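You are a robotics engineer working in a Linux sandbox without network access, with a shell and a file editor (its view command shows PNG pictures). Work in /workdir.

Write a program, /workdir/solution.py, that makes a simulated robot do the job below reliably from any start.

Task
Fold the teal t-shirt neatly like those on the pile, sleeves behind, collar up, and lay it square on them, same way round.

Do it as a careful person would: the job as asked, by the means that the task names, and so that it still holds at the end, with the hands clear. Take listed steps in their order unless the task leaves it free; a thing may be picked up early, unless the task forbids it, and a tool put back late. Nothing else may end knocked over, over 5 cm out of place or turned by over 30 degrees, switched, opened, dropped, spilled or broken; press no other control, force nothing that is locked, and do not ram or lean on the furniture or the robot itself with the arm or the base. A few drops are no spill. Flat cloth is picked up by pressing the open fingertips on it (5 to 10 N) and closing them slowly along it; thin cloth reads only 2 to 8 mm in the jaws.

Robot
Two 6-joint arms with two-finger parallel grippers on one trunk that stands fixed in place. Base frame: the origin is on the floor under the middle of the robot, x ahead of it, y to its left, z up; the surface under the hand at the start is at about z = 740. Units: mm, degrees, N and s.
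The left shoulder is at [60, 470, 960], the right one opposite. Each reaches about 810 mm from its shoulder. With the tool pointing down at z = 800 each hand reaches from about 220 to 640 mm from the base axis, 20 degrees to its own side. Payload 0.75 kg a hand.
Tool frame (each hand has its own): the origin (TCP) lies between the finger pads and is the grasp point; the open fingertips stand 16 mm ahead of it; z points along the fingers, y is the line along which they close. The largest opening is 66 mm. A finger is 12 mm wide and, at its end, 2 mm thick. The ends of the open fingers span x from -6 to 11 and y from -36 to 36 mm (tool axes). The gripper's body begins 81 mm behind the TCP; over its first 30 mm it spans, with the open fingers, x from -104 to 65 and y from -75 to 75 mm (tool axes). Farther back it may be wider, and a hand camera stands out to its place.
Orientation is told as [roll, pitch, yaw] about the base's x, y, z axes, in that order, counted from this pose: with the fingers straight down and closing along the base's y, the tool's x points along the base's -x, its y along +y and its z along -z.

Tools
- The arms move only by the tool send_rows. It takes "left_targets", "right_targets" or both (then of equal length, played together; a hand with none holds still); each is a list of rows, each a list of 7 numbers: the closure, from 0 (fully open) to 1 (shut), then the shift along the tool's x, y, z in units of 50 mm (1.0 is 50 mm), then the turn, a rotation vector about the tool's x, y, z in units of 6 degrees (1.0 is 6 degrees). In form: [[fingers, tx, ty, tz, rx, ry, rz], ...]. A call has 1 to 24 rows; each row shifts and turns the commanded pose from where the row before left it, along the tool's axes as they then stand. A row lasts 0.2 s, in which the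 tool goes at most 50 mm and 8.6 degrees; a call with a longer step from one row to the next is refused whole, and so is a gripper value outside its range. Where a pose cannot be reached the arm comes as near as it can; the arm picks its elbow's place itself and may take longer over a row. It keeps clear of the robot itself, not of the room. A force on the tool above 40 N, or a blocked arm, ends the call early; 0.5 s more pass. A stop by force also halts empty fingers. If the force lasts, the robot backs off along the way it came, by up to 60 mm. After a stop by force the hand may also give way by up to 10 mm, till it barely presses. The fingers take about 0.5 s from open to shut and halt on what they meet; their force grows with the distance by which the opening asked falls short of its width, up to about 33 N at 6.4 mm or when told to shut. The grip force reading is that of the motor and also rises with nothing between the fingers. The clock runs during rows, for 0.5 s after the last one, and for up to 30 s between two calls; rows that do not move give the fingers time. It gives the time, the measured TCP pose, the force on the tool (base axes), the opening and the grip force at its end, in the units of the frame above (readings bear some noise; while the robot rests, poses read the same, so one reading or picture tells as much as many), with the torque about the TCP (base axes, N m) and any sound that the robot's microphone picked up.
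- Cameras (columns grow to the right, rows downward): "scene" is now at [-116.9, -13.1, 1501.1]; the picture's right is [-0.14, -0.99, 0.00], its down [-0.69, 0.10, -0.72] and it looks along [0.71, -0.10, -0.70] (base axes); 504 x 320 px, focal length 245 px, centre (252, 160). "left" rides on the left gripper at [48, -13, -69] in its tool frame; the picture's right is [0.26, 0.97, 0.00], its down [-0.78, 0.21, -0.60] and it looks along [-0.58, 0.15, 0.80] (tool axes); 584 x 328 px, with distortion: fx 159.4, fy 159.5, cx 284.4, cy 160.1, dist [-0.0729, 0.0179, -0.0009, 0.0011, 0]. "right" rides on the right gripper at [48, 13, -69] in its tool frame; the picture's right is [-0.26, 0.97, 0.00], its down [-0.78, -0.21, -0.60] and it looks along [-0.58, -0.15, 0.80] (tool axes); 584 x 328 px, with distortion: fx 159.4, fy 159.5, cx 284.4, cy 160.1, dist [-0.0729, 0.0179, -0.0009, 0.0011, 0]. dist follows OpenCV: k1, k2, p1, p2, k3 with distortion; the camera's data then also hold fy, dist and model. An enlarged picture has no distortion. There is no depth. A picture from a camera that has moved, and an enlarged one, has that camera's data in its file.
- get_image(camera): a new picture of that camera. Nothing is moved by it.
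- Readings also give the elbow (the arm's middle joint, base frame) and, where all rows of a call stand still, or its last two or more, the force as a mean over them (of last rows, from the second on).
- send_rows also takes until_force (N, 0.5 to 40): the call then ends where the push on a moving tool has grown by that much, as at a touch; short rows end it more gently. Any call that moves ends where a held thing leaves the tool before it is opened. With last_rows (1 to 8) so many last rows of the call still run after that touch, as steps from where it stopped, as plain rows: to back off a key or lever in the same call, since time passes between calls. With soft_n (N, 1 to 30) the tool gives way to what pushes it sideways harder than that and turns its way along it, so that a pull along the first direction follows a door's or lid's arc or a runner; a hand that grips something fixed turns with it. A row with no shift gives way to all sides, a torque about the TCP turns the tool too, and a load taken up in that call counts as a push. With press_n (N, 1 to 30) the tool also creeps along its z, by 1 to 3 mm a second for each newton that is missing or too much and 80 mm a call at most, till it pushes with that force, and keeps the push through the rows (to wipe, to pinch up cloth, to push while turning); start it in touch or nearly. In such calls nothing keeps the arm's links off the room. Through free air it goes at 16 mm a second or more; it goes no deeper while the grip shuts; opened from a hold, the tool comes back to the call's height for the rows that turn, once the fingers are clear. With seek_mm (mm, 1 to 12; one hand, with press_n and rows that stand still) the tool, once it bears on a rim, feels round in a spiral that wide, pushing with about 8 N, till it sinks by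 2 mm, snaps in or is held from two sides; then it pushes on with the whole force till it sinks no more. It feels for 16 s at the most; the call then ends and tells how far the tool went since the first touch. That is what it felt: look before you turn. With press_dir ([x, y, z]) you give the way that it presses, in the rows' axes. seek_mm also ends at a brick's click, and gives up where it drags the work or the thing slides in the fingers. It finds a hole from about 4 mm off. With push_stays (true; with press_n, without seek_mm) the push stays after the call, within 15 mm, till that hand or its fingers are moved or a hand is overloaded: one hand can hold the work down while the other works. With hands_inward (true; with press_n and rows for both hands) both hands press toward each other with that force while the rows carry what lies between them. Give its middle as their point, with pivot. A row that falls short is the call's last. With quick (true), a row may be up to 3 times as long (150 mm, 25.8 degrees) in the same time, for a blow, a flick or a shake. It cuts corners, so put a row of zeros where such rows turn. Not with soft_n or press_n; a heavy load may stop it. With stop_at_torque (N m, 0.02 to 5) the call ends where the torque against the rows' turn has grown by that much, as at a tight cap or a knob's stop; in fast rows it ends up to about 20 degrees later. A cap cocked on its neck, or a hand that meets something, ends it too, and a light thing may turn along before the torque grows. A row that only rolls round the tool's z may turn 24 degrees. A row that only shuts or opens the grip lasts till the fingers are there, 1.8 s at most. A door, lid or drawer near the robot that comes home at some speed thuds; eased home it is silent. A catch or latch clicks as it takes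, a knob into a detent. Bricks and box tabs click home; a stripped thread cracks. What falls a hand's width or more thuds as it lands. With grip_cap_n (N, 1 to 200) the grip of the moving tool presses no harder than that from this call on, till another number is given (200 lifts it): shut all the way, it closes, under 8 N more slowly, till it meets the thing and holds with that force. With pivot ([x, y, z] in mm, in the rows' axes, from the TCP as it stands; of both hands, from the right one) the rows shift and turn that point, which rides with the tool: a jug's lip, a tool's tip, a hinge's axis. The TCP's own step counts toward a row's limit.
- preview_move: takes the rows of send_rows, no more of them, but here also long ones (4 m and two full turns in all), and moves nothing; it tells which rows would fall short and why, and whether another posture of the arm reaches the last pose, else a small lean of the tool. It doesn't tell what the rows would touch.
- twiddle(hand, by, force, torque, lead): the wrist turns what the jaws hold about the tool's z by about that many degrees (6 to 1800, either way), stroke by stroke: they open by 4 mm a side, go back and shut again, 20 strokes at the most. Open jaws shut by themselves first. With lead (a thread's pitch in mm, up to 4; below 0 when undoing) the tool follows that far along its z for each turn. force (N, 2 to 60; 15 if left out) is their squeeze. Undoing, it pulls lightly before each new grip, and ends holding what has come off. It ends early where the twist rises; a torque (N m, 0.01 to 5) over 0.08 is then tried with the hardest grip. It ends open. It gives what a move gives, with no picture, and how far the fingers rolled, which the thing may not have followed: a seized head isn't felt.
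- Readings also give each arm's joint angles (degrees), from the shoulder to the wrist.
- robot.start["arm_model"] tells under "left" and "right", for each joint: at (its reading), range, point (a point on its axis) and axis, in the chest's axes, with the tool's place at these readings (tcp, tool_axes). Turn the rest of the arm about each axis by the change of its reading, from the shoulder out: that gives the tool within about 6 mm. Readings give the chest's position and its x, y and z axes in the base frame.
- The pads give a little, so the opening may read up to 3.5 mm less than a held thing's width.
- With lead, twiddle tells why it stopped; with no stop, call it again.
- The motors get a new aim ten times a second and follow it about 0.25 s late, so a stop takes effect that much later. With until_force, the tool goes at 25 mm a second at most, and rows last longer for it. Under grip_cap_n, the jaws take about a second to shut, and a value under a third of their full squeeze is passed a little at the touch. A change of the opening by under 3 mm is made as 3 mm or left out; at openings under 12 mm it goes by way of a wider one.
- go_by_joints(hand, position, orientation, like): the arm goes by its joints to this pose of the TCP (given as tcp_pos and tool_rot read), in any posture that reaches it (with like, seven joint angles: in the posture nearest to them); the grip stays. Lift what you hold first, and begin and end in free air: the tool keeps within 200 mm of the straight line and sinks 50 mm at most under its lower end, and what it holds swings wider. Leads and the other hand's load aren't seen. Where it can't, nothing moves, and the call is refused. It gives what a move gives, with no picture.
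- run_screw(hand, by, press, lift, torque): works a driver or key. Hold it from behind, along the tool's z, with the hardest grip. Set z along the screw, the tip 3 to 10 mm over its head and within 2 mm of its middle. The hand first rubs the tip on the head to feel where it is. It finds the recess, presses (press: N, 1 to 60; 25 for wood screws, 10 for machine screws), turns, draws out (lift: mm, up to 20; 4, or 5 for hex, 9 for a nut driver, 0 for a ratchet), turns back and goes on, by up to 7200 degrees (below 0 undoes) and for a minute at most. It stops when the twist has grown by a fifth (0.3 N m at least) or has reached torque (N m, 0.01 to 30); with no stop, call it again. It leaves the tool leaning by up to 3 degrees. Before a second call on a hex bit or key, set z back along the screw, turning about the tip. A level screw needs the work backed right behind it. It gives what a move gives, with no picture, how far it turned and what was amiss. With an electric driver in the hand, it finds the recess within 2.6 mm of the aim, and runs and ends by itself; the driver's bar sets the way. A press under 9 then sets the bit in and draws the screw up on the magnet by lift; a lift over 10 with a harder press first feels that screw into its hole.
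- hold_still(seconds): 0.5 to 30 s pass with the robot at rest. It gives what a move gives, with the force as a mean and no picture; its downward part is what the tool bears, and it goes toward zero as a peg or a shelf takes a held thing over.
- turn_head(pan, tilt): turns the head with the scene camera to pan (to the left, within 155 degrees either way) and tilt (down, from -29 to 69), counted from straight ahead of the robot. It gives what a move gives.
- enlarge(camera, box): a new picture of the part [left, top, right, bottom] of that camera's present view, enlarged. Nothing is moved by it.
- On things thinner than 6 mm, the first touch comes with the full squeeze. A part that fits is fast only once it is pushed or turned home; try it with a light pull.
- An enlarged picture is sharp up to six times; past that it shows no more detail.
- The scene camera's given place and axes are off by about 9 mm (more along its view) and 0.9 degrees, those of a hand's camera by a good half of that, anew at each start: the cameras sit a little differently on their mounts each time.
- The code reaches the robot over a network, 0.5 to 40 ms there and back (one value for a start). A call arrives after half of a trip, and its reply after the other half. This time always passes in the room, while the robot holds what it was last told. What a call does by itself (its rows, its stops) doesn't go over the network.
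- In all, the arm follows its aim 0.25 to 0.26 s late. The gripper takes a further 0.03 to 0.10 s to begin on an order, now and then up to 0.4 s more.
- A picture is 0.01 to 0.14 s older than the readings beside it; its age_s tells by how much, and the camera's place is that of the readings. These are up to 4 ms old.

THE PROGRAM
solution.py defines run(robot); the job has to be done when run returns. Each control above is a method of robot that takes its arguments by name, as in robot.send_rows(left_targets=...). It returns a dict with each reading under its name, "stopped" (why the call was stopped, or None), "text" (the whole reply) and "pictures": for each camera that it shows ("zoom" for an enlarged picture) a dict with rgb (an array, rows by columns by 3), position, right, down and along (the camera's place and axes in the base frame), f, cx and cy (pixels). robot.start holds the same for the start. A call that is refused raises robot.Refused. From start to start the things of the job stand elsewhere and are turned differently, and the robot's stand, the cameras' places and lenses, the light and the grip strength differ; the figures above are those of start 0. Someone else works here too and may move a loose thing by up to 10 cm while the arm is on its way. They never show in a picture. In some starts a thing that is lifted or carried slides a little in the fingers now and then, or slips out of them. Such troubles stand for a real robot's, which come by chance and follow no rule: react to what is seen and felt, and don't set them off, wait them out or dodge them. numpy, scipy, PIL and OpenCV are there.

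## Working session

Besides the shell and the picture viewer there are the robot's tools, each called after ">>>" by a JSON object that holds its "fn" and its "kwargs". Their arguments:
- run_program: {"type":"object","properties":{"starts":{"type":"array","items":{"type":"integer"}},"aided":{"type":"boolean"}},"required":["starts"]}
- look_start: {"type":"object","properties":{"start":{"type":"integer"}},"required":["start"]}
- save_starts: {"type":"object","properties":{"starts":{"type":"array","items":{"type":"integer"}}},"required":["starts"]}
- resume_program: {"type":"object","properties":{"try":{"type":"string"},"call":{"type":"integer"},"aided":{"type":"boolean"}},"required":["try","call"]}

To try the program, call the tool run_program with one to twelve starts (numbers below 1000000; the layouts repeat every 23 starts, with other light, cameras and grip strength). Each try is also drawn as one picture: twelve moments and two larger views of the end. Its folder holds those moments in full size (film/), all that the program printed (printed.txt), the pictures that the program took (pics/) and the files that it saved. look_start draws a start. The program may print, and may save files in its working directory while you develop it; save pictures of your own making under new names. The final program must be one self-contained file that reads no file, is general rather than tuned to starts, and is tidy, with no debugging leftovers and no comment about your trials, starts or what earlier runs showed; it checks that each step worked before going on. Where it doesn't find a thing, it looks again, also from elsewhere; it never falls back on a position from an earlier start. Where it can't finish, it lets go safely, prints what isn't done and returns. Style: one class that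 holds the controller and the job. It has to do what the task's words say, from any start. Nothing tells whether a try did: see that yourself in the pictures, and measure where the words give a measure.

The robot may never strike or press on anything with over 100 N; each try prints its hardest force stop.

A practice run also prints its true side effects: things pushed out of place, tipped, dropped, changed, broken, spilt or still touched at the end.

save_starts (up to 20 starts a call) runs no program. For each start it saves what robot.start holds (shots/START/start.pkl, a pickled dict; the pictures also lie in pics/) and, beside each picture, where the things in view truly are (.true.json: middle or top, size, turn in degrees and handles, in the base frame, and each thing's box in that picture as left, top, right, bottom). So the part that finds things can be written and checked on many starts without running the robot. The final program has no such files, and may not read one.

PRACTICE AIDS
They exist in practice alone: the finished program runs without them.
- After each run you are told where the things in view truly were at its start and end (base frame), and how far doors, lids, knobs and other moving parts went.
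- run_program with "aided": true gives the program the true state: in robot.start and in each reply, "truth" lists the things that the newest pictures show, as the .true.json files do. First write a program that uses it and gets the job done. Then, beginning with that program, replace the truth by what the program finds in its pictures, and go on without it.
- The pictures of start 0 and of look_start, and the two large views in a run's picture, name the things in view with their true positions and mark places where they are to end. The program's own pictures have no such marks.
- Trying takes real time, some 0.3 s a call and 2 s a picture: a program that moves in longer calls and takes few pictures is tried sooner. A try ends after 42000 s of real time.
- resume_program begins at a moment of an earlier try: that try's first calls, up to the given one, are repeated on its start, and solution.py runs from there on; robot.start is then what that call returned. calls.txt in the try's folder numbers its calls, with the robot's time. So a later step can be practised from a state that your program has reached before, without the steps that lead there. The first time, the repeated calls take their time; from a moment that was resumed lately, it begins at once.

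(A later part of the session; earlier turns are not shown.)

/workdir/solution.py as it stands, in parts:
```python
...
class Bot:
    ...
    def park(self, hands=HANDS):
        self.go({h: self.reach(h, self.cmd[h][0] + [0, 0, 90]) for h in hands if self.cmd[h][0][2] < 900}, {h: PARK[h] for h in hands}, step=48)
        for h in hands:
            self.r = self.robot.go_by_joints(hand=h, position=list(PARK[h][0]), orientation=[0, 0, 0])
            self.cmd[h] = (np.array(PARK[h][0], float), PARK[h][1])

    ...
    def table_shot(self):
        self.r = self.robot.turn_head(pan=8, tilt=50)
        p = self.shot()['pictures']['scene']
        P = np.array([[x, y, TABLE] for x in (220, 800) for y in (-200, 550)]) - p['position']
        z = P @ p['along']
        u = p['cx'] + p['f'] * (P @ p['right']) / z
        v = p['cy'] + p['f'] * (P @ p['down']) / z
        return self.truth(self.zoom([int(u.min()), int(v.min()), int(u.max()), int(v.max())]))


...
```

View /workdir/pics/a.png

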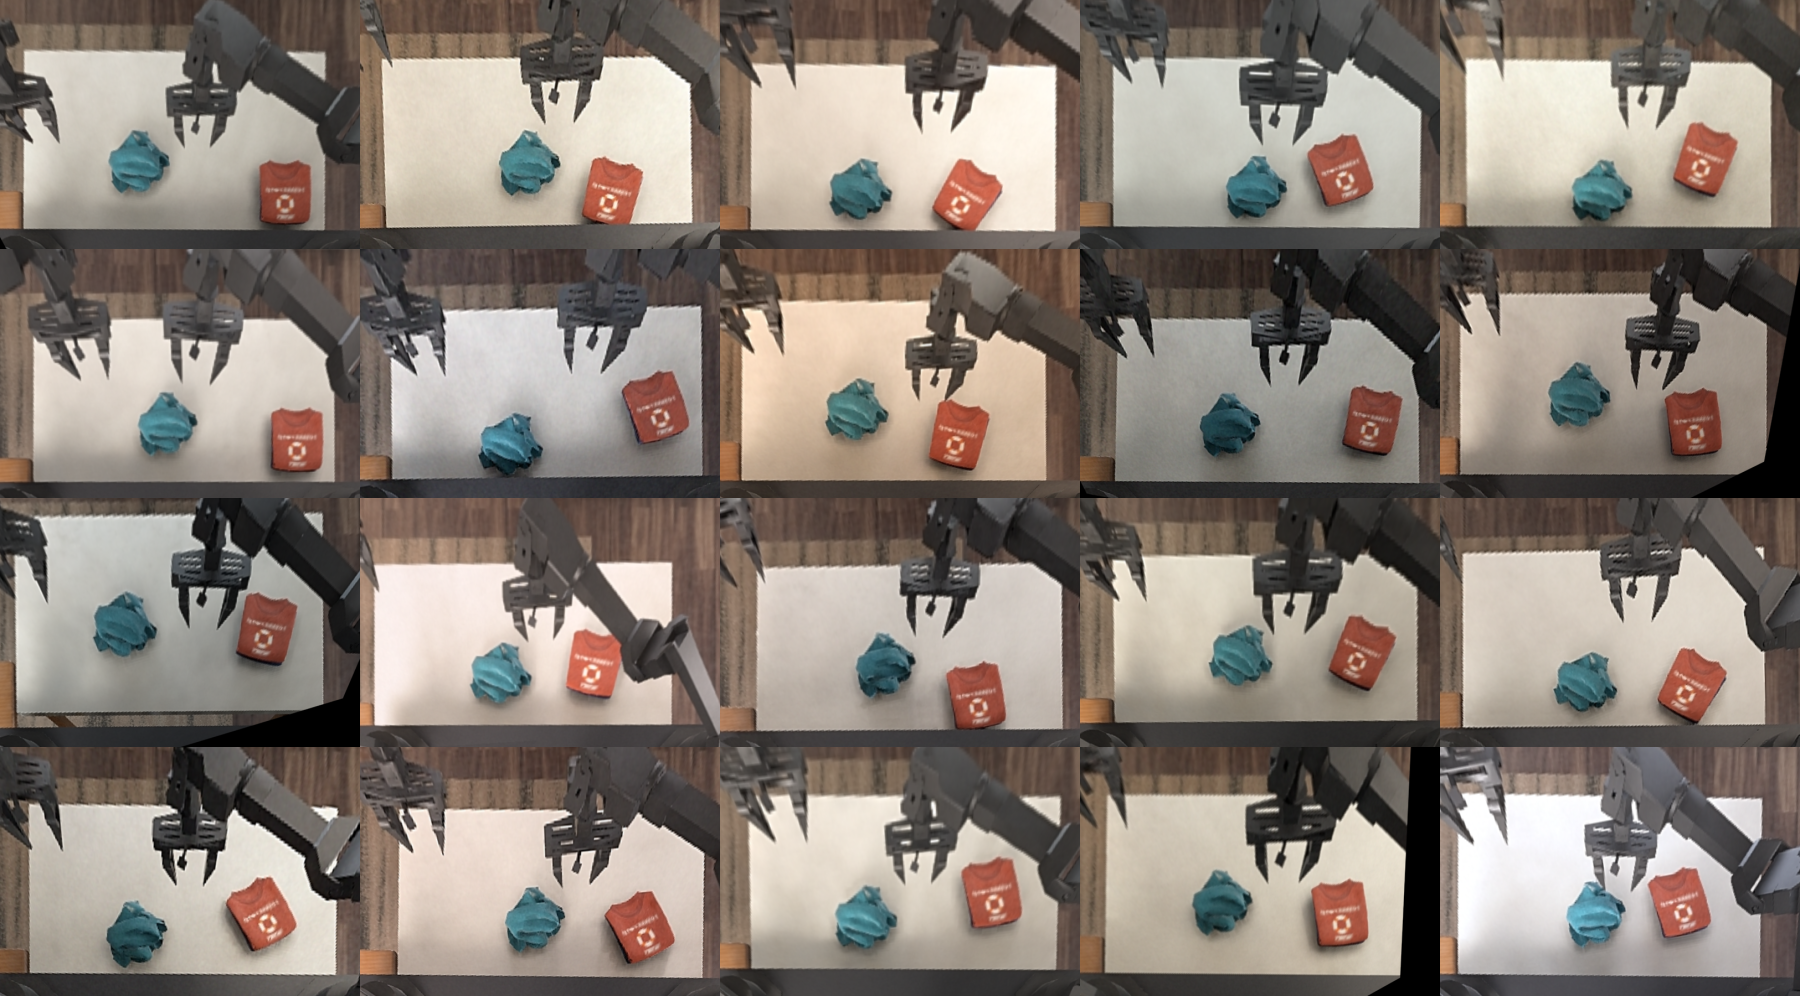

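```bash
cd /workdir; grep -l dist shots/*/pics/000_scene.json | wc -l; cat shots/3/pics/000_scene.json | tr -d ' \n' | cut -c1-400; echo
mkdir -p dev/src; cat > dev/src/a_head.py <<'E'
"""Folds the teal t-shirt and lays it on the pile of folded shirts.

Lengths are in mm and angles in degrees, in the base frame. A hand's place is that of its
fingertips. Left and right of the shirt are as seen with its front up and its collar far.
"""
import itertools
import time  #DEV

import cv2
import numpy as np
from scipy.optimize import least_squares
from scipy.spatial.transform import Rotation

HANDS = ('left', 'right')
SIDE = {'left': 1., 'right': -1.}
SHOULDER = {'left': np.array([60., 470., 960.]), 'right': np.array([60., -470., 960.])}
PARK = {'left': np.array([300., 640., 1034.]), 'right': np.array([300., -640., 1034.])}
DOWN = np.diag([-1., 1., -1.])      # tool axes with the fingers straight down
TIP = 16.                           # from the TCP to the fingertips
WRIST = 216.                        # from the wrist to the fingertips
ARM = 588.                          # farthest that the wrist is sent from the shoulder
JAWS = 66.
TABLE = 740.
NEAREST = 232.                      # fingertips stay this far ahead, clear of the robot's deck
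MAP_ORIGIN = np.array([140., -620.])    # views from above: row = x, column = y, 1 mm a pixel
MAP_SHAPE = (760, 1240)
PILE_HEIGHT = 42.


def run(robot):
    ShirtFolder(robot).run()


class ShirtFolder:
    def __init__(self, robot):
        self.robot = robot
        self.reply = robot.start
        self.aim = {h: self.measured(h) for h in HANDS}
        self.opening = {h: JAWS for h in HANDS}
        self.stance = {}
        self.mount = np.zeros(6)
        self.white = np.ones(3)
        self.table = np.ones(MAP_SHAPE, bool)
        self.near = NEAREST
        self.t0 = time.time(); self.truth = []; self.shots = 0  #DEV

    def log(self, *a):  #DEV
        a = [np.round(v, 1).tolist() if isinstance(v, (np.ndarray, np.floating, float)) else v for v in a]  #DEV
        with open('log.txt', 'a') as f: print(f"[{self.reply['time_s']:.0f}s {time.time() - self.t0:.0f}r]", *a, file=f)  #DEV

    def say(self, tag):  #DEV
        self.log(tag, *[f"| {h[0]} {np.round(self.measured(h)[0]).astype(int).tolist()} err {np.round(self.measured(h)[0] - self.aim[h][0]).astype(int).tolist()} F {np.round(self.reply[h + '_contact_force']).astype(int).tolist()} w {self.reply[h + '_grip_width']} g {self.reply[h + '_gripper_force']:.0f}" for h in HANDS])  #DEV

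    def true(self, name):  #DEV
        return next(({k: np.array(v).tolist() for k, v in t.items() if k in ('centre', 'yaw', 'own_corners', 'neck', 'lies_open', 'top_z')} for t in self.truth if name in t['name']), None)  #DEV

    def sketch(self, tag, view, points=(), lines=()):  #DEV
        im = np.clip(view * 215, 0, 255).astype(np.uint8)[:, :, ::-1].copy()  #DEV
        px = lambda p: tuple(int(v) for v in (np.asarray(p)[:2] - MAP_ORIGIN)[::-1])  #DEV
        for l in lines: cv2.polylines(im, [np.array([px(p) for p in l])], True, (0, 255, 255), 1)  #DEV
        for p in points: cv2.circle(im, px(p), 5, (0, 0, 255), -1)  #DEV
        self.shots += 1; cv2.imwrite(f'v{self.shots:02d}_{tag}.jpg', im[::-1, ::-1])  #DEV

    # ---------------------------------------------------------------- geometry

    @staticmethod
    def way(azimuth):
        return np.array([np.cos(np.radians(azimuth)), np.sin(np.radians(azimuth))])

    @staticmethod
    def azimuth(vector):
        return float(np.degrees(np.arctan2(vector[1], vector[0])))

    @staticmethod
    def wrap(angle, period=360.):
        return (angle + period / 2) % period - period / 2

    def frame(self, azimuth):
        """Rows: the given direction and the one to its left."""
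        return np.array([self.way(azimuth), self.way(azimuth + 90)])

    def tilt(self, toward, angle):
        """The turn that makes fingers which point down point toward an azimuth."""
        return Rotation.from_rotvec(np.array([*self.way(toward - 90), 0]) * np.radians(angle)).as_matrix()

    def tool(self, yaw, lean=0.):
        """Tool axes for jaws that close level and across the azimuth yaw."""
        return self.tilt(yaw, lean) @ Rotation.from_euler('z', yaw, degrees=True).as_matrix() @ DOWN

    @staticmethod
    def overreach(hand, place, axes):
        return np.linalg.norm(place - WRIST * axes[:, 2] - SHOULDER[hand]) - ARM

    def pose(self, hand, place, yaw, lean=0.):
        """The asked pose, with the tool tilted away from the shoulder as far as reach demands."""
        place = np.array(place, float)
        outward = self.azimuth(place - SHOULDER[hand])
        for extra in range(90):
            axes = self.tilt(outward, extra) @ self.tool(yaw, lean)
            if self.overreach(hand, place, axes) <= 0 or axes[2, 2] > -.3:
                break
        return place, axes

E
cat > dev/src/b_move.py <<'E'
    # ---------------------------------------------------------------- moving

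    def measured(self, hand):
        axes = Rotation.from_euler('xyz', self.reply[hand + '_tool_rot'], degrees=True).as_matrix() @ DOWN
        return np.array(self.reply[hand + '_tcp_pos']) + TIP * axes[:, 2], axes

    def move(self, *legs, step=48., rows=1, opening=None, **options):
        """Goes through the legs, each a dict of hand: pose. False if the robot stopped early."""
        hands = [h for h in HANDS if any(h in leg for leg in legs)]
        at = {h: (self.aim[h][0] - TIP * self.aim[h][1][:, 2], self.aim[h][1]) for h in hands}
        table = {h: [] for h in hands}
        for h in hands:
            self.opening[h] = self.opening[h] if opening is None else opening
        for leg in legs:
            self.aim.update(leg)
            shift = {h: self.aim[h][0] - TIP * self.aim[h][1][:, 2] - at[h][0] for h in hands}
            turn = {h: Rotation.from_matrix(at[h][1].T @ self.aim[h][1]).as_rotvec() for h in hands}
            count = int(np.ceil(max(rows, *(np.linalg.norm(v) / step for v in shift.values()),
                                    *(np.degrees(np.linalg.norm(v)) / 8.4 / max(1, step / 50) for v in turn.values()))))
            for h, _ in itertools.product(hands, range(count)):
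                place, axes = at[h]
                table[h].append([1 - self.opening[h] / JAWS, *(axes.T @ shift[h] / count / 50).tolist(),
                                 *(np.degrees(turn[h]) / count / 6).tolist()])
                at[h] = place + shift[h] / count, axes @ Rotation.from_rotvec(turn[h] / count).as_matrix()
        for first in range(0, len(table[hands[0]]), 24):
            self.reply = self.robot.send_rows(**{h + '_targets': table[h][first:first + 24] for h in hands}, **options)
            if self.reply['stopped']:
                self.log('STOP', self.reply['stopped'])  #DEV
                self.aim.update({h: self.measured(h) for h in hands})
                return False
        return True

    def shifted(self, hands, by):
        return {h: (self.aim[h][0] + by, self.aim[h][1]) for h in hands}

    def park(self, hands=HANDS):
        """Lifts the hands and takes them out of the camera's way."""
        raised = {h: (np.array([*self.aim[h][0][:2], max(self.aim[h][0][2], TABLE + 150)]), self.aim[h][1]) for h in hands}
        self.move(raised, {h: (PARK[h], DOWN) for h in hands})
        for h in hands:
            self.reply = self.robot.go_by_joints(hand=h, position=(PARK[h] + [0, 0, TIP]).tolist(), orientation=[0, 0, 0])
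            self.aim[h] = PARK[h], DOWN

    def touch_down(self, goals, opening, force):
        """Sets the fingertips down at the goals, hand: (place, yaw, lean), and presses."""
        poses = {h: self.pose(h, *goal) for h, goal in goals.items()}
        self.move({h: self.pose(h, np.add(place, [0, 0, 130]), yaw, lean) for h, (place, yaw, lean) in goals.items()},
                  {h: (place + [0, 0, 40], axes) for h, (place, axes) in poses.items()}, opening=opening)
        lag = {h: np.clip(self.aim[h][0] - self.measured(h)[0], -12, 12) * [1, 1, 0] for h in goals}
        self.move({h: (place + lag[h] + [0, 0, 4], axes) for h, (place, axes) in poses.items()}, rows=2)
        self.say('near')  #DEV
        self.move(self.shifted(goals, [0, 0, -2.5]), rows=3, press_n=force)
        for h in goals:
            place, axes = self.aim[h]
            self.aim[h] = place + axes[:, 2] * (self.measured(h)[0][2] - 2 - place[2]) / axes[2, 2], axes
        self.say('pressed')  #DEV

E
cat > dev/src/c_see.py <<'E'
    # ---------------------------------------------------------------- seeing

    def camera(self, picture, mount=None):
        """The 3 x 4 matrix of a picture, corrected for how the camera sits on its mount."""
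        mount = self.mount if mount is None else mount
        axes = np.array([picture[k] for k in ('right', 'down', 'along')], float)
        place = np.array(picture['position']) + mount[3:] @ axes
        axes = Rotation.from_rotvec(np.radians(mount[:3])).as_matrix() @ axes
        lens = np.array([[picture['f'], 0, picture['cx'] - .5], [0, picture['f'], picture['cy'] - .5], [0, 0, 1]])
        return lens @ np.c_[axes, -axes @ place]

    def pixels(self, picture, points, mount=None):
        matrix = self.camera(picture, mount)
        seen = np.asarray(points, float) @ matrix[:, :3].T + matrix[:, 3]
        return seen[..., :2] / seen[..., 2:]

    def turn_head(self, pan=0., tilt=50.):
        self.reply = self.robot.turn_head(pan=pan, tilt=tilt)
        self.overview = self.robot.get_image(camera='scene')['pictures']['scene']

    def photograph(self, low, high, z=TABLE):
        """An enlarged picture of the level rectangle between two corners."""
        spots = self.pixels(self.overview, [(x, y, z) for x in (low[0], high[0]) for y in (low[1], high[1])])
        size = self.overview['rgb'].shape[1::-1]
        box = [*np.clip(spots.min(0), 0, size), *np.clip(spots.max(0) + 1, 0, size)]
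        reply = self.robot.enlarge(camera='scene', box=[int(v) for v in box])
        self.truth = reply.get('truth', [])  #DEV
        return reply['pictures']['zoom']

    def from_above(self, picture, z):
        """The picture laid onto the plane at height z, with the table's white as 1."""
        plane = np.array([[0, 1, MAP_ORIGIN[0]], [1, 0, MAP_ORIGIN[1]], [0, 0, z], [0, 0, 1]])
        view = cv2.warpPerspective(picture['rgb'], self.camera(picture) @ plane, MAP_SHAPE[::-1],
                                   flags=cv2.INTER_LINEAR | cv2.WARP_INVERSE_MAP)
        return (cv2.GaussianBlur(view, (0, 0), 1) / self.white).astype(np.float32)

    @staticmethod
    def disc(radius):
        return cv2.getStructuringElement(cv2.MORPH_ELLIPSE, (2 * radius + 1,) * 2)

    def blob(self, mask):
        """The largest patch of a mask, with its holes filled."""
        mask = cv2.morphologyEx(mask.astype(np.uint8), cv2.MORPH_OPEN, self.disc(2))
        mask = cv2.morphologyEx(mask, cv2.MORPH_CLOSE, self.disc(3))
        outlines = cv2.findContours(mask, cv2.RETR_EXTERNAL, cv2.CHAIN_APPROX_NONE)[0]
        return cv2.drawContours(np.zeros_like(mask), sorted(outlines, key=cv2.contourArea)[-1:], -1, 1, -1) > 0

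    @staticmethod
    def points(mask):
        return np.argwhere(mask) + MAP_ORIGIN

    @staticmethod
    def holds(mask, points):
        """Whether the mask is set at each of the points."""
        index = np.clip(np.round(np.asarray(points) - MAP_ORIGIN).astype(int), 0, np.subtract(MAP_SHAPE, 1))
        return mask[index[..., 0], index[..., 1]]

    @staticmethod
    def teal(view):
        red, green, blue = np.moveaxis(view, -1, 0)
        return (red < .8 * green) & (blue > .92 * green) & (blue < 1.4 * green) & (green > .05)

    @staticmethod
    def colourfulness(view):
        return 1 - view.min(-1) / (view.max(-1) + 1e-3)

    def survey_table(self):
        """Takes the table's colour and outline; returns where it is bare."""
        self.white = np.ones(3)
        view = self.from_above(self.overview, TABLE)
        self.white = np.median(view[160:620, 170:1070].reshape(-1, 3), 0)
        view = cv2.GaussianBlur(view / self.white, (0, 0), 3)
        bare = (self.colourfulness(view) < .1) & (view[..., 1] > .55)
        bare[:int(NEAREST - MAP_ORIGIN[0]) - 10] = False
        bare = cv2.morphologyEx(bare.astype(np.uint8), cv2.MORPH_OPEN, self.disc(15)) > 0
        left, top, width, height = cv2.boundingRect(self.blob(bare).astype(np.uint8))
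        self.near = max(NEAREST, top + MAP_ORIGIN[0] + 8)
        self.table = np.zeros(MAP_SHAPE, bool)
        self.table[top * (self.near > NEAREST + 15):top + height, left:left + width] = True
        self.log('table', top + MAP_ORIGIN[0], top + height + MAP_ORIGIN[0], left + MAP_ORIGIN[1], left + width + MAP_ORIGIN[1], self.white)  #DEV
        return bare & self.table

    def sight_fingertip(self, hand):
        """Where the shut fingertips are and where a picture shows them, if it does."""
        place, axes = self.measured(hand)
        picture = self.photograph(place[:2] - 70, place[:2] + 70, place[2])
        expected, behind = self.pixels(picture, [place, place - 40 * axes[:, 2]])
        scale = np.linalg.norm(expected - behind)
        image = cv2.GaussianBlur(picture['rgb'], (0, 0), 1) / self.white
        dark = (image[..., 1] < .68 * np.percentile(image[..., 1], 75)) & (self.colourfulness(image) < .25)
        finger = np.argwhere(self.blob(dark))[:, ::-1]
        finger = finger[np.linalg.norm(finger - expected, axis=1) < 1.6 * scale]
        if len(finger) < 200:
            return None
        ahead = finger @ (expected - behind) / scale
        seen = finger[ahead > ahead.max() - 3].mean(0)
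        return (picture, place, seen, scale / 40) if np.linalg.norm(seen - expected) < 1.3 * scale else None

    def calibrate(self):
        """Finds how the head camera sits on its mount from the sight of the fingertips."""
        room = cv2.distanceTransform(self.survey_table().astype(np.uint8), cv2.DIST_L2, 5)
        eye, z = np.array(self.overview['position']), TABLE + 95
        spots = {h: [] for h in HANDS}
        for h, wish in itertools.product(HANDS, ((290, 300), (520, 330), (500, 90))):
            grid = np.array([(x, SIDE[h] * y) for x in range(280, 560, 20) for y in range(60, 420, 20)], float)
            backdrop = eye[:2] + (grid - eye[:2]) * (eye[2] - TABLE) / (eye[2] - z)
            cost = np.linalg.norm(grid * [1, SIDE[h]] - wish, axis=1) + 20 * np.maximum(0, 60 - self.holds(room, backdrop))
            spots[h].append([*grid[np.argmin(cost)], z])
        sights = []
        for pair in zip(*spots.values()):
            self.move({h: self.pose(h, spot, -90 * SIDE[h], 25) for h, spot in zip(HANDS, pair)}, opening=0)
            sights += filter(None, map(self.sight_fingertip, HANDS))

        def misfit(mount):
            errors = [(self.pixels(picture, place, mount) - seen) / scale / 3 for picture, place, seen, scale in sights]
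            return np.concatenate([*errors, mount[:3] / .7, mount[3:] / 6])

        self.mount = least_squares(misfit, np.zeros(6), loss='soft_l1').x
        self.log('mount', self.mount, 'res', misfit(self.mount)[:-6] * 3)  #DEV
        import pickle; pickle.dump(sights, open('sights.pkl', 'wb'))  #DEV
        self.park()

    def find_pile(self, around=None):
        """Middle of the pile's top shirt and the azimuth of its collar, or None."""
        if around is None:
            self.turn_head()
        z = TABLE + PILE_HEIGHT - 9
        picture = self.overview if around is None else self.photograph(around - 190, around + 190)
        view = self.from_above(picture, z)
        pile = self.blob((self.colourfulness(view) > .35) & ~self.teal(view) & (view.max(-1) > .2) & self.table)
        if pile.sum() < 20000:
            return None
        if around is None:
            return self.find_pile(self.points(pile).mean(0))
        tint = view / (view.sum(-1, keepdims=True) + 1e-3)
        alike = np.linalg.norm(tint - np.median(tint[pile], 0), axis=-1) < .12
        top = self.blob(alike & pile)
        middle, azimuth, size = self.rectangle(self.points(top))
        printed = self.points(top & ~alike)
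        if len(printed) and (printed.mean(0) - middle) @ self.way(azimuth) > 0:
            azimuth = self.wrap(azimuth + 180)
        self.log('pile', middle, azimuth, size, self.true('red'), self.true('blue'))  #DEV
        self.sketch('pile', view, [middle], [middle + np.array([[1, 1], [1, -1], [-1, -1], [-1, 1]]) * size / 2 @ self.frame(azimuth)])  #DEV
        return middle, azimuth

    def rectangle(self, points):
        """Middle, azimuth of the longer side, and (length, width) of the rectangle around points."""
        middle, size, azimuth = cv2.minAreaRect(points.astype(np.float32))
        return np.array(middle), azimuth + 90 * (size[1] > size[0]), np.array(sorted(size)[::-1])

E
cat > dev/src/d_pile.py <<'E'
    # ---------------------------------------------------------------- the pile

    def plan_push(self, pile, cost, usable):
        """The arc, pushed from one of the pile's sides, that lowers the cost most."""
        middle, azimuth = pile
        best = cost(middle[None], np.array([azimuth]))[0] - 4, None
        lengths = np.arange(10., 280., 5.)
        for quarter, drift, bend in itertools.product(range(4), np.linspace(-.45, .45, 13), np.linspace(-.2, .2, 17)):
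            depth, half = PILE_SIZE[::-1] / 2 if quarter % 2 else PILE_SIZE / 2
            offset = -(PILE_GYRATION ** 2 * np.radians(bend) + depth * drift)
            if abs(offset) > half - 40:
                continue
            heading = azimuth + 90 * quarter + bend * lengths
            ahead, left = self.way(heading).T, self.way(heading + 90).T
            middles = middle + np.cumsum(ahead + drift * left, 0) * 5 + 5 * (ahead[0] + drift * left[0])
            contacts = middles - depth * ahead + np.clip(offset, 55 - half, half - 55) * left
            allowed = np.logical_and.accumulate(usable(contacts, heading) & usable(contacts[:1] - 35 * ahead[:1], heading[:1]))
            costs = np.where(allowed, cost(middles, azimuth + bend * lengths) + 8 * abs(drift) + 20 * abs(bend), np.inf)
            last = int(np.argmin(costs))
            if costs[last] < best[0]:
                best = costs[last], (contacts[:last + 1], heading[:last + 1])
        return best[1]

    def push(self, contacts, headings):
        """Pushes low on the pile's side with the right hand's spread fingertips."""
        hand = 'right'
        start = contacts[0] - 35 * self.way(headings[0])
        outward = self.azimuth(contacts[len(contacts) // 2] - SHOULDER[hand][:2])
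        off = self.wrap(headings[len(headings) // 2] - outward)
        yaws = headings - headings[len(headings) // 2] + outward + self.wrap(off, 180)
        lean = 18. if abs(off) <= 90 else -18.
        self.touch_down({hand: ([*start, TABLE], yaws[0], lean)}, JAWS, 2)
        z = self.aim[hand][0][2] + 9
        legs = [{hand: self.pose(hand, [*(place - 6 * self.way(heading)), z], yaw, lean)}
                for place, heading, yaw in list(zip(contacts, headings, yaws))[::-4][::-1]]
        self.move(self.shifted([hand], [0, 0, 9]), *legs, step=25)
        self.say('pushed')  #DEV
        self.move(self.shifted([hand], [*(-30 * self.way(headings[-1])), 15]))
        self.park([hand])

    def move_pile(self, pile, cost, keep_clear=None):
        """Pushes the pile until the cost no longer falls; returns where it then lies."""
        def usable(places, headings):
            room = places[:, 0] - 60 * np.cos(np.radians(headings)).clip(0) > NEAREST - 10
            reach = np.linalg.norm(places - SHOULDER['right'][:2], axis=1)
            free = True if keep_clear is None else ~self.holds(keep_clear, places)
            return room & free & (reach < 640) & (reach > 190) & self.holds(self.table, places)

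        for _ in range(4):
            arc = self.plan_push(pile, cost, usable)
            if arc is None:
                break
            self.log('push', arc[0][0], arc[0][-1], arc[1][0], arc[1][-1])  #DEV
            self.push(*arc)
            pile = self.find_pile() or pile
        return pile

    def out_of_reach(self, middles, azimuths):
        """By how much a pile would lie wrong for laying a shirt on it with both hands."""
        ahead, left = self.way(azimuths).T, self.way(azimuths + 90).T
        far_left = middles + 105 * ahead + 75 * left
        nearest = (middles - 95 * ahead)[:, 0] - 75 * np.abs(left[:, 0])
        leftmost = middles[:, 1] + np.abs(ahead[:, 1]) * 115 + np.abs(left[:, 1]) * 95
        return (np.maximum(0, np.linalg.norm(far_left - SHOULDER['left'][:2], axis=1) - 715)
                + np.maximum(0, self.near + 8 - nearest) + np.maximum(0, leftmost - 5)
                + 3 * np.maximum(0, np.abs(self.wrap(azimuths - 5)) - 30))

E
cat > dev/src/t_push.py <<'E'
    def run(self):
        self.park(); self.turn_head(); self.calibrate()
        pile = home = self.find_pile()
        pic = self.photograph((200, -200), (780, 500)); pts = self.points(self.blob(self.teal(self.from_above(pic, 750))))
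        c = pts.mean(0); pic = self.photograph(c - 190, c + 190); self.log('heap', self.true('teal'))
        import pickle; pickle.dump((pic, self.mount, self.white, self.true('teal')), open('heap.pkl', 'wb'))
        if c[1] < 135: return
        dist = lambda m, a: np.hypot(np.linalg.norm(m - home[0], axis=1), 2 * self.wrap(a - home[1]))
        pile = self.move_pile(pile, lambda m, a: self.out_of_reach(m, a) + .1 * dist(m, a))
        self.log('OUT', self.out_of_reach(pile[0][None], np.array([pile[1]])))
        pile = self.move_pile(pile, lambda m, a: np.maximum(dist(m, a), 8))
        self.log('BACK', dist(pile[0][None], np.array([pile[1]])))
E
sed -i 's/^PILE_HEIGHT = 42.$/PILE_HEIGHT = 42.\nPILE_SIZE = np.array([215., 178.])\nPILE_GYRATION = 120./' dev/src/a_head.py
sed -i 's/if c\[1\] < 135: return/if False: return/' dev/src/t_push.py
cat dev/src/{a_head,b_move,c_see,d_pile,t_push}.py > solution.py; python3 -c "import solution"
```

```text
0
{"position":[-122.7,-4.3,1491.2],"right":[-0.0514,-0.9987,0.0],"down":[-0.7737,0.0398,-0.6323],"along":[0.6315,-0.0325,-0.7747],"f":216.0,"cx":252.0,"cy":160.0,"age_s":0.024}
```

>>> {"fn": "run_program", "kwargs": {"starts": [0,1,4,6,8,9,10,13,15,17,18,19], "aided": true}}

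```text
start 0: the program ran to its end; ended at 47 s after 42 calls; force stops 0; side effects: none; picture: runs/018_start0/film.png
truly, at the start (base frame, mm): teal crew t-shirt middle [446.0, 159.0, 768.0], its own corners (two of the hem, then the upper outer ends) [[381.0, 168.0, 742.0], [421.0, 85.0, 742.0], [455.0, 63.0, 741.0], [391.0, 234.0, 741.0]], the middle of its top edge [547.0, 152.0, 742.0], 21% lying open; folded red crew t-shirt middle [342.0, -359.0, 771.0], turned -90.0 degrees; folded blue crew t-shirt middle [353.0, -367.0, 750.0], turned -92.0 degrees
truly, at the end (base frame, mm): teal crew t-shirt middle [446.0, 159.0, 768.0], its own corners (two of the hem, then the upper outer ends) [[381.0, 168.0, 742.0], [421.0, 85.0, 742.0], [455.0, 63.0, 741.0], [391.0, 234.0, 741.0]], the middle of its top edge [547.0, 152.0, 742.0], 21% lying open; folded red crew t-shirt middle [345.0, -350.0, 771.0], turned -89.0 degrees; folded blue crew t-shirt middle [357.0, -353.0, 750.0], turned -91.0 degrees

start 1: the program ran to its end; ended at 82 s after 72 calls; force stops 0; side effects: none; picture: runs/018_start1/film.png
truly, at the start (base frame, mm): teal crew t-shirt middle [426.0, 18.0, 768.0], its own corners (two of the hem, then the upper outer ends) [[361.0, 27.0, 742.0], [400.0, -55.0, 742.0], [434.0, -78.0, 741.0], [371.0, 94.0, 741.0]], the middle of its top edge [527.0, 10.0, 742.0], 20% lying open; folded red crew t-shirt middle [323.0, -269.0, 771.0], turned -105.0 degrees; folded blue crew t-shirt middle [330.0, -280.0, 750.0], turned -108.0 degrees
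truly, at the end (base frame, mm): teal crew t-shirt middle [426.0, 18.0, 767.0], its own corners (two of the hem, then the upper outer ends) [[361.0, 27.0, 742.0], [401.0, -55.0, 742.0], [434.0, -78.0, 741.0], [371.0, 94.0, 741.0]], the middle of its top edge [527.0, 10.0, 742.0], 20% lying open

start 4: the program ran to its end; ended at 86 s after 72 calls; force stops 0; side effects: none; picture: runs/018_start4/film.png
truly, at the start (base frame, mm): teal crew t-shirt middle [335.0, 49.0, 768.0], its own corners (two of the hem, then the upper outer ends) [[272.0, 66.0, 742.0], [301.0, -21.0, 742.0], [332.0, -48.0, 741.0], [290.0, 131.0, 741.0]], the middle of its top edge [435.0, 30.0, 742.0], 21% lying open; folded red crew t-shirt middle [453.0, -315.0, 771.0], turned -110.0 degrees; folded blue crew t-shirt middle [458.0, -323.0, 750.0], turned -113.0 degrees
truly, at the end (base frame, mm): teal crew t-shirt middle [335.0, 49.0, 768.0], its own corners (two of the hem, then the upper outer ends) [[272.0, 66.0, 742.0], [301.0, -21.0, 742.0], [332.0, -48.0, 741.0], [290.0, 131.0, 741.0]], the middle of its top edge [435.0, 30.0, 742.0], 21% lying open

start 6: the program ran to its end; ended at 82 s after 72 calls; force stops 0; side effects: none; picture: runs/018_start6/film.png
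truly, at the start (base frame, mm): teal crew t-shirt middle [325.0, 105.0, 768.0], its own corners (two of the hem, then the upper outer ends) [[267.0, 136.0, 742.0], [277.0, 45.0, 742.0], [301.0, 11.0, 741.0], [299.0, 195.0, 741.0]], the middle of its top edge [419.0, 64.0, 742.0], 20% lying open; folded red crew t-shirt middle [446.0, -388.0, 771.0], turned -72.0 degrees; folded blue crew t-shirt middle [459.0, -388.0, 750.0], turned -74.0 degrees
truly, at the end (base frame, mm): teal crew t-shirt middle [325.0, 105.0, 768.0], its own corners (two of the hem, then the upper outer ends) [[267.0, 136.0, 742.0], [277.0, 45.0, 742.0], [301.0, 11.0, 741.0], [299.0, 195.0, 741.0]], the middle of its top edge [419.0, 64.0, 742.0], 20% lying open; folded red crew t-shirt middle [433.0, -385.0, 771.0], turned -71.0 degrees; folded blue crew t-shirt middle [440.0, -383.0, 750.0], turned -71.0 degrees

start 8: the program ran to its end; ended at 48 s after 42 calls; force stops 0; side effects: none; picture: runs/018_start8/film.png
truly, at the start (base frame, mm): teal crew t-shirt middle [411.0, 115.0, 768.0], its own corners (two of the hem, then the upper outer ends) [[346.0, 117.0, 742.0], [395.0, 39.0, 742.0], [431.0, 20.0, 741.0], [349.0, 184.0, 741.0]], the middle of its top edge [513.0, 119.0, 742.0], 20% lying open; folded red crew t-shirt middle [430.0, -385.0, 771.0], turned -101.0 degrees; folded blue crew t-shirt middle [438.0, -399.0, 750.0], turned -104.0 degrees
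truly, at the end (base frame, mm): teal crew t-shirt middle [411.0, 115.0, 768.0], its own corners (two of the hem, then the upper outer ends) [[346.0, 117.0, 742.0], [395.0, 39.0, 742.0], [431.0, 20.0, 741.0], [349.0, 184.0, 741.0]], the middle of its top edge [513.0, 119.0, 742.0], 20% lying open; folded red crew t-shirt middle [428.0, -394.0, 771.0], turned -96.0 degrees; folded blue crew t-shirt middle [440.0, -402.0, 750.0], turned -98.0 degrees

start 9: the program ran to its end; ended at 45 s after 42 calls; force stops 0; side effects: none; picture: runs/018_start9/film.png
truly, at the start (base frame, mm): teal crew t-shirt middle [484.0, 153.0, 768.0], its own corners (two of the hem, then the upper outer ends) [[420.0, 167.0, 742.0], [452.0, 82.0, 742.0], [485.0, 56.0, 741.0], [436.0, 233.0, 741.0]], the middle of its top edge [585.0, 137.0, 742.0], 20% lying open; folded red crew t-shirt middle [391.0, -245.0, 771.0], turned -83.0 degrees; folded blue crew t-shirt middle [404.0, -248.0, 750.0], turned -86.0 degrees
truly, at the end (base frame, mm): teal crew t-shirt middle [484.0, 153.0, 768.0], its own corners (two of the hem, then the upper outer ends) [[420.0, 167.0, 742.0], [452.0, 82.0, 742.0], [485.0, 56.0, 741.0], [436.0, 233.0, 741.0]], the middle of its top edge [585.0, 137.0, 742.0], 20% lying open

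start 10: the program ran to its end; ended at 48 s after 42 calls; force stops 0; side effects: none; picture: runs/018_start10/film.png
truly, at the start (base frame, mm): teal crew t-shirt middle [557.0, 186.0, 768.0], its own corners (two of the hem, then the upper outer ends) [[498.0, 214.0, 742.0], [511.0, 123.0, 742.0], [537.0, 91.0, 741.0], [527.0, 274.0, 741.0]], the middle of its top edge [652.0, 149.0, 742.0], 21% lying open; folded red crew t-shirt middle [542.0, -304.0, 771.0], turned -103.0 degrees; folded blue crew t-shirt middle [550.0, -317.0, 750.0], turned -105.0 degrees
truly, at the end (base frame, mm): teal crew t-shirt middle [557.0, 186.0, 768.0], its own corners (two of the hem, then the upper outer ends) [[498.0, 214.0, 742.0], [511.0, 123.0, 742.0], [537.0, 91.0, 741.0], [527.0, 274.0, 741.0]], the middle of its top edge [652.0, 149.0, 742.0], 21% lying open; yellow wide-footed mug middle [3.0, 737.0, 772.0], turned 30.0 degrees

start 13: the program ran to its end; ended at 47 s after 42 calls; force stops 0; side effects: none; picture: runs/018_start13/film.png
truly, at the start (base frame, mm): teal crew t-shirt middle [439.0, 66.0, 768.0], its own corners (two of the hem, then the upper outer ends) [[384.0, 102.0, 742.0], [385.0, 10.0, 742.0], [406.0, -25.0, 741.0], [422.0, 158.0, 741.0]], the middle of its top edge [528.0, 16.0, 742.0], 20% lying open; folded red crew t-shirt middle [450.0, -357.0, 771.0], turned -115.0 degrees
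truly, at the end (base frame, mm): teal crew t-shirt middle [439.0, 66.0, 768.0], its own corners (two of the hem, then the upper outer ends) [[384.0, 102.0, 742.0], [385.0, 10.0, 742.0], [406.0, -25.0, 741.0], [422.0, 158.0, 741.0]], the middle of its top edge [528.0, 16.0, 742.0], 20% lying open; folded red crew t-shirt middle [454.0, -365.0, 771.0], turned -110.0 degrees; folded blue crew t-shirt middle [464.0, -371.0, 750.0], turned -111.0 degrees

start 15: the program ran to its end; ended at 45 s after 42 calls; force stops 0; side effects: none; picture: runs/018_start15/film.png
truly, at the start (base frame, mm): teal crew t-shirt middle [349.0, 147.0, 768.0], its own corners (two of the hem, then the upper outer ends) [[284.0, 142.0, 742.0], [340.0, 70.0, 742.0], [378.0, 54.0, 741.0], [280.0, 209.0, 741.0]], the middle of its top edge [450.0, 161.0, 742.0], 21% lying open; folded red crew t-shirt middle [420.0, -285.0, 771.0], turned -60.0 degrees; folded blue crew t-shirt middle [432.0, -290.0, 750.0], turned -63.0 degrees
truly, at the end (base frame, mm): teal crew t-shirt middle [349.0, 147.0, 768.0], its own corners (two of the hem, then the upper outer ends) [[284.0, 142.0, 742.0], [340.0, 70.0, 742.0], [378.0, 54.0, 741.0], [280.0, 209.0, 741.0]], the middle of its top edge [450.0, 161.0, 742.0], 21% lying open

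start 17: the program ran to its end; ended at 46 s after 42 calls; force stops 0; side effects: none; picture: runs/018_start17/film.png
truly, at the start (base frame, mm): teal crew t-shirt middle [381.0, 117.0, 768.0], its own corners (two of the hem, then the upper outer ends) [[319.0, 137.0, 742.0], [344.0, 49.0, 742.0], [374.0, 21.0, 741.0], [340.0, 201.0, 741.0]], the middle of its top edge [480.0, 94.0, 742.0], 20% lying open; folded red crew t-shirt middle [469.0, -318.0, 771.0], turned -77.0 degrees; folded blue crew t-shirt middle [483.0, -317.0, 750.0], turned -80.0 degrees
truly, at the end (base frame, mm): teal crew t-shirt middle [381.0, 117.0, 768.0], its own corners (two of the hem, then the upper outer ends) [[319.0, 137.0, 742.0], [344.0, 49.0, 742.0], [374.0, 21.0, 741.0], [340.0, 201.0, 741.0]], the middle of its top edge [480.0, 94.0, 742.0], 20% lying open

start 18: the program ran to its end; ended at 72 s after 62 calls; force stops 0; side effects: none; picture: runs/018_start18/film.png
truly, at the start (base frame, mm): teal crew t-shirt middle [461.0, 157.0, 768.0], its own corners (two of the hem, then the upper outer ends) [[396.0, 159.0, 742.0], [445.0, 81.0, 742.0], [481.0, 62.0, 741.0], [399.0, 226.0, 741.0]], the middle of its top edge [563.0, 161.0, 742.0], 21% lying open; folded red crew t-shirt middle [426.0, -256.0, 771.0], turned -82.0 degrees; folded blue crew t-shirt middle [440.0, -258.0, 750.0], turned -85.0 degrees
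truly, at the end (base frame, mm): teal crew t-shirt middle [461.0, 157.0, 768.0], its own corners (two of the hem, then the upper outer ends) [[396.0, 159.0, 742.0], [445.0, 81.0, 742.0], [481.0, 62.0, 741.0], [399.0, 226.0, 741.0]], the middle of its top edge [563.0, 161.0, 742.0], 21% lying open

start 19: the program ran to its end; ended at 89 s after 72 calls; force stops 0; side effects: none; picture: runs/018_start19/film.png
truly, at the start (base frame, mm): teal crew t-shirt middle [427.0, 85.0, 768.0], its own corners (two of the hem, then the upper outer ends) [[362.0, 82.0, 742.0], [417.0, 8.0, 742.0], [454.0, -8.0, 741.0], [359.0, 149.0, 741.0]], the middle of its top edge [528.0, 97.0, 742.0], 20% lying open; folded red crew t-shirt middle [470.0, -212.0, 771.0], turned -72.0 degrees; folded blue crew t-shirt middle [483.0, -212.0, 750.0], turned -75.0 degrees
truly, at the end (base frame, mm): teal crew t-shirt middle [427.0, 85.0, 768.0], its own corners (two of the hem, then the upper outer ends) [[362.0, 82.0, 742.0], [417.0, 8.0, 742.0], [454.0, -8.0, 741.0], [359.0, 149.0, 741.0]], the middle of its top edge [528.0, 97.0, 742.0], 20% lying open
```

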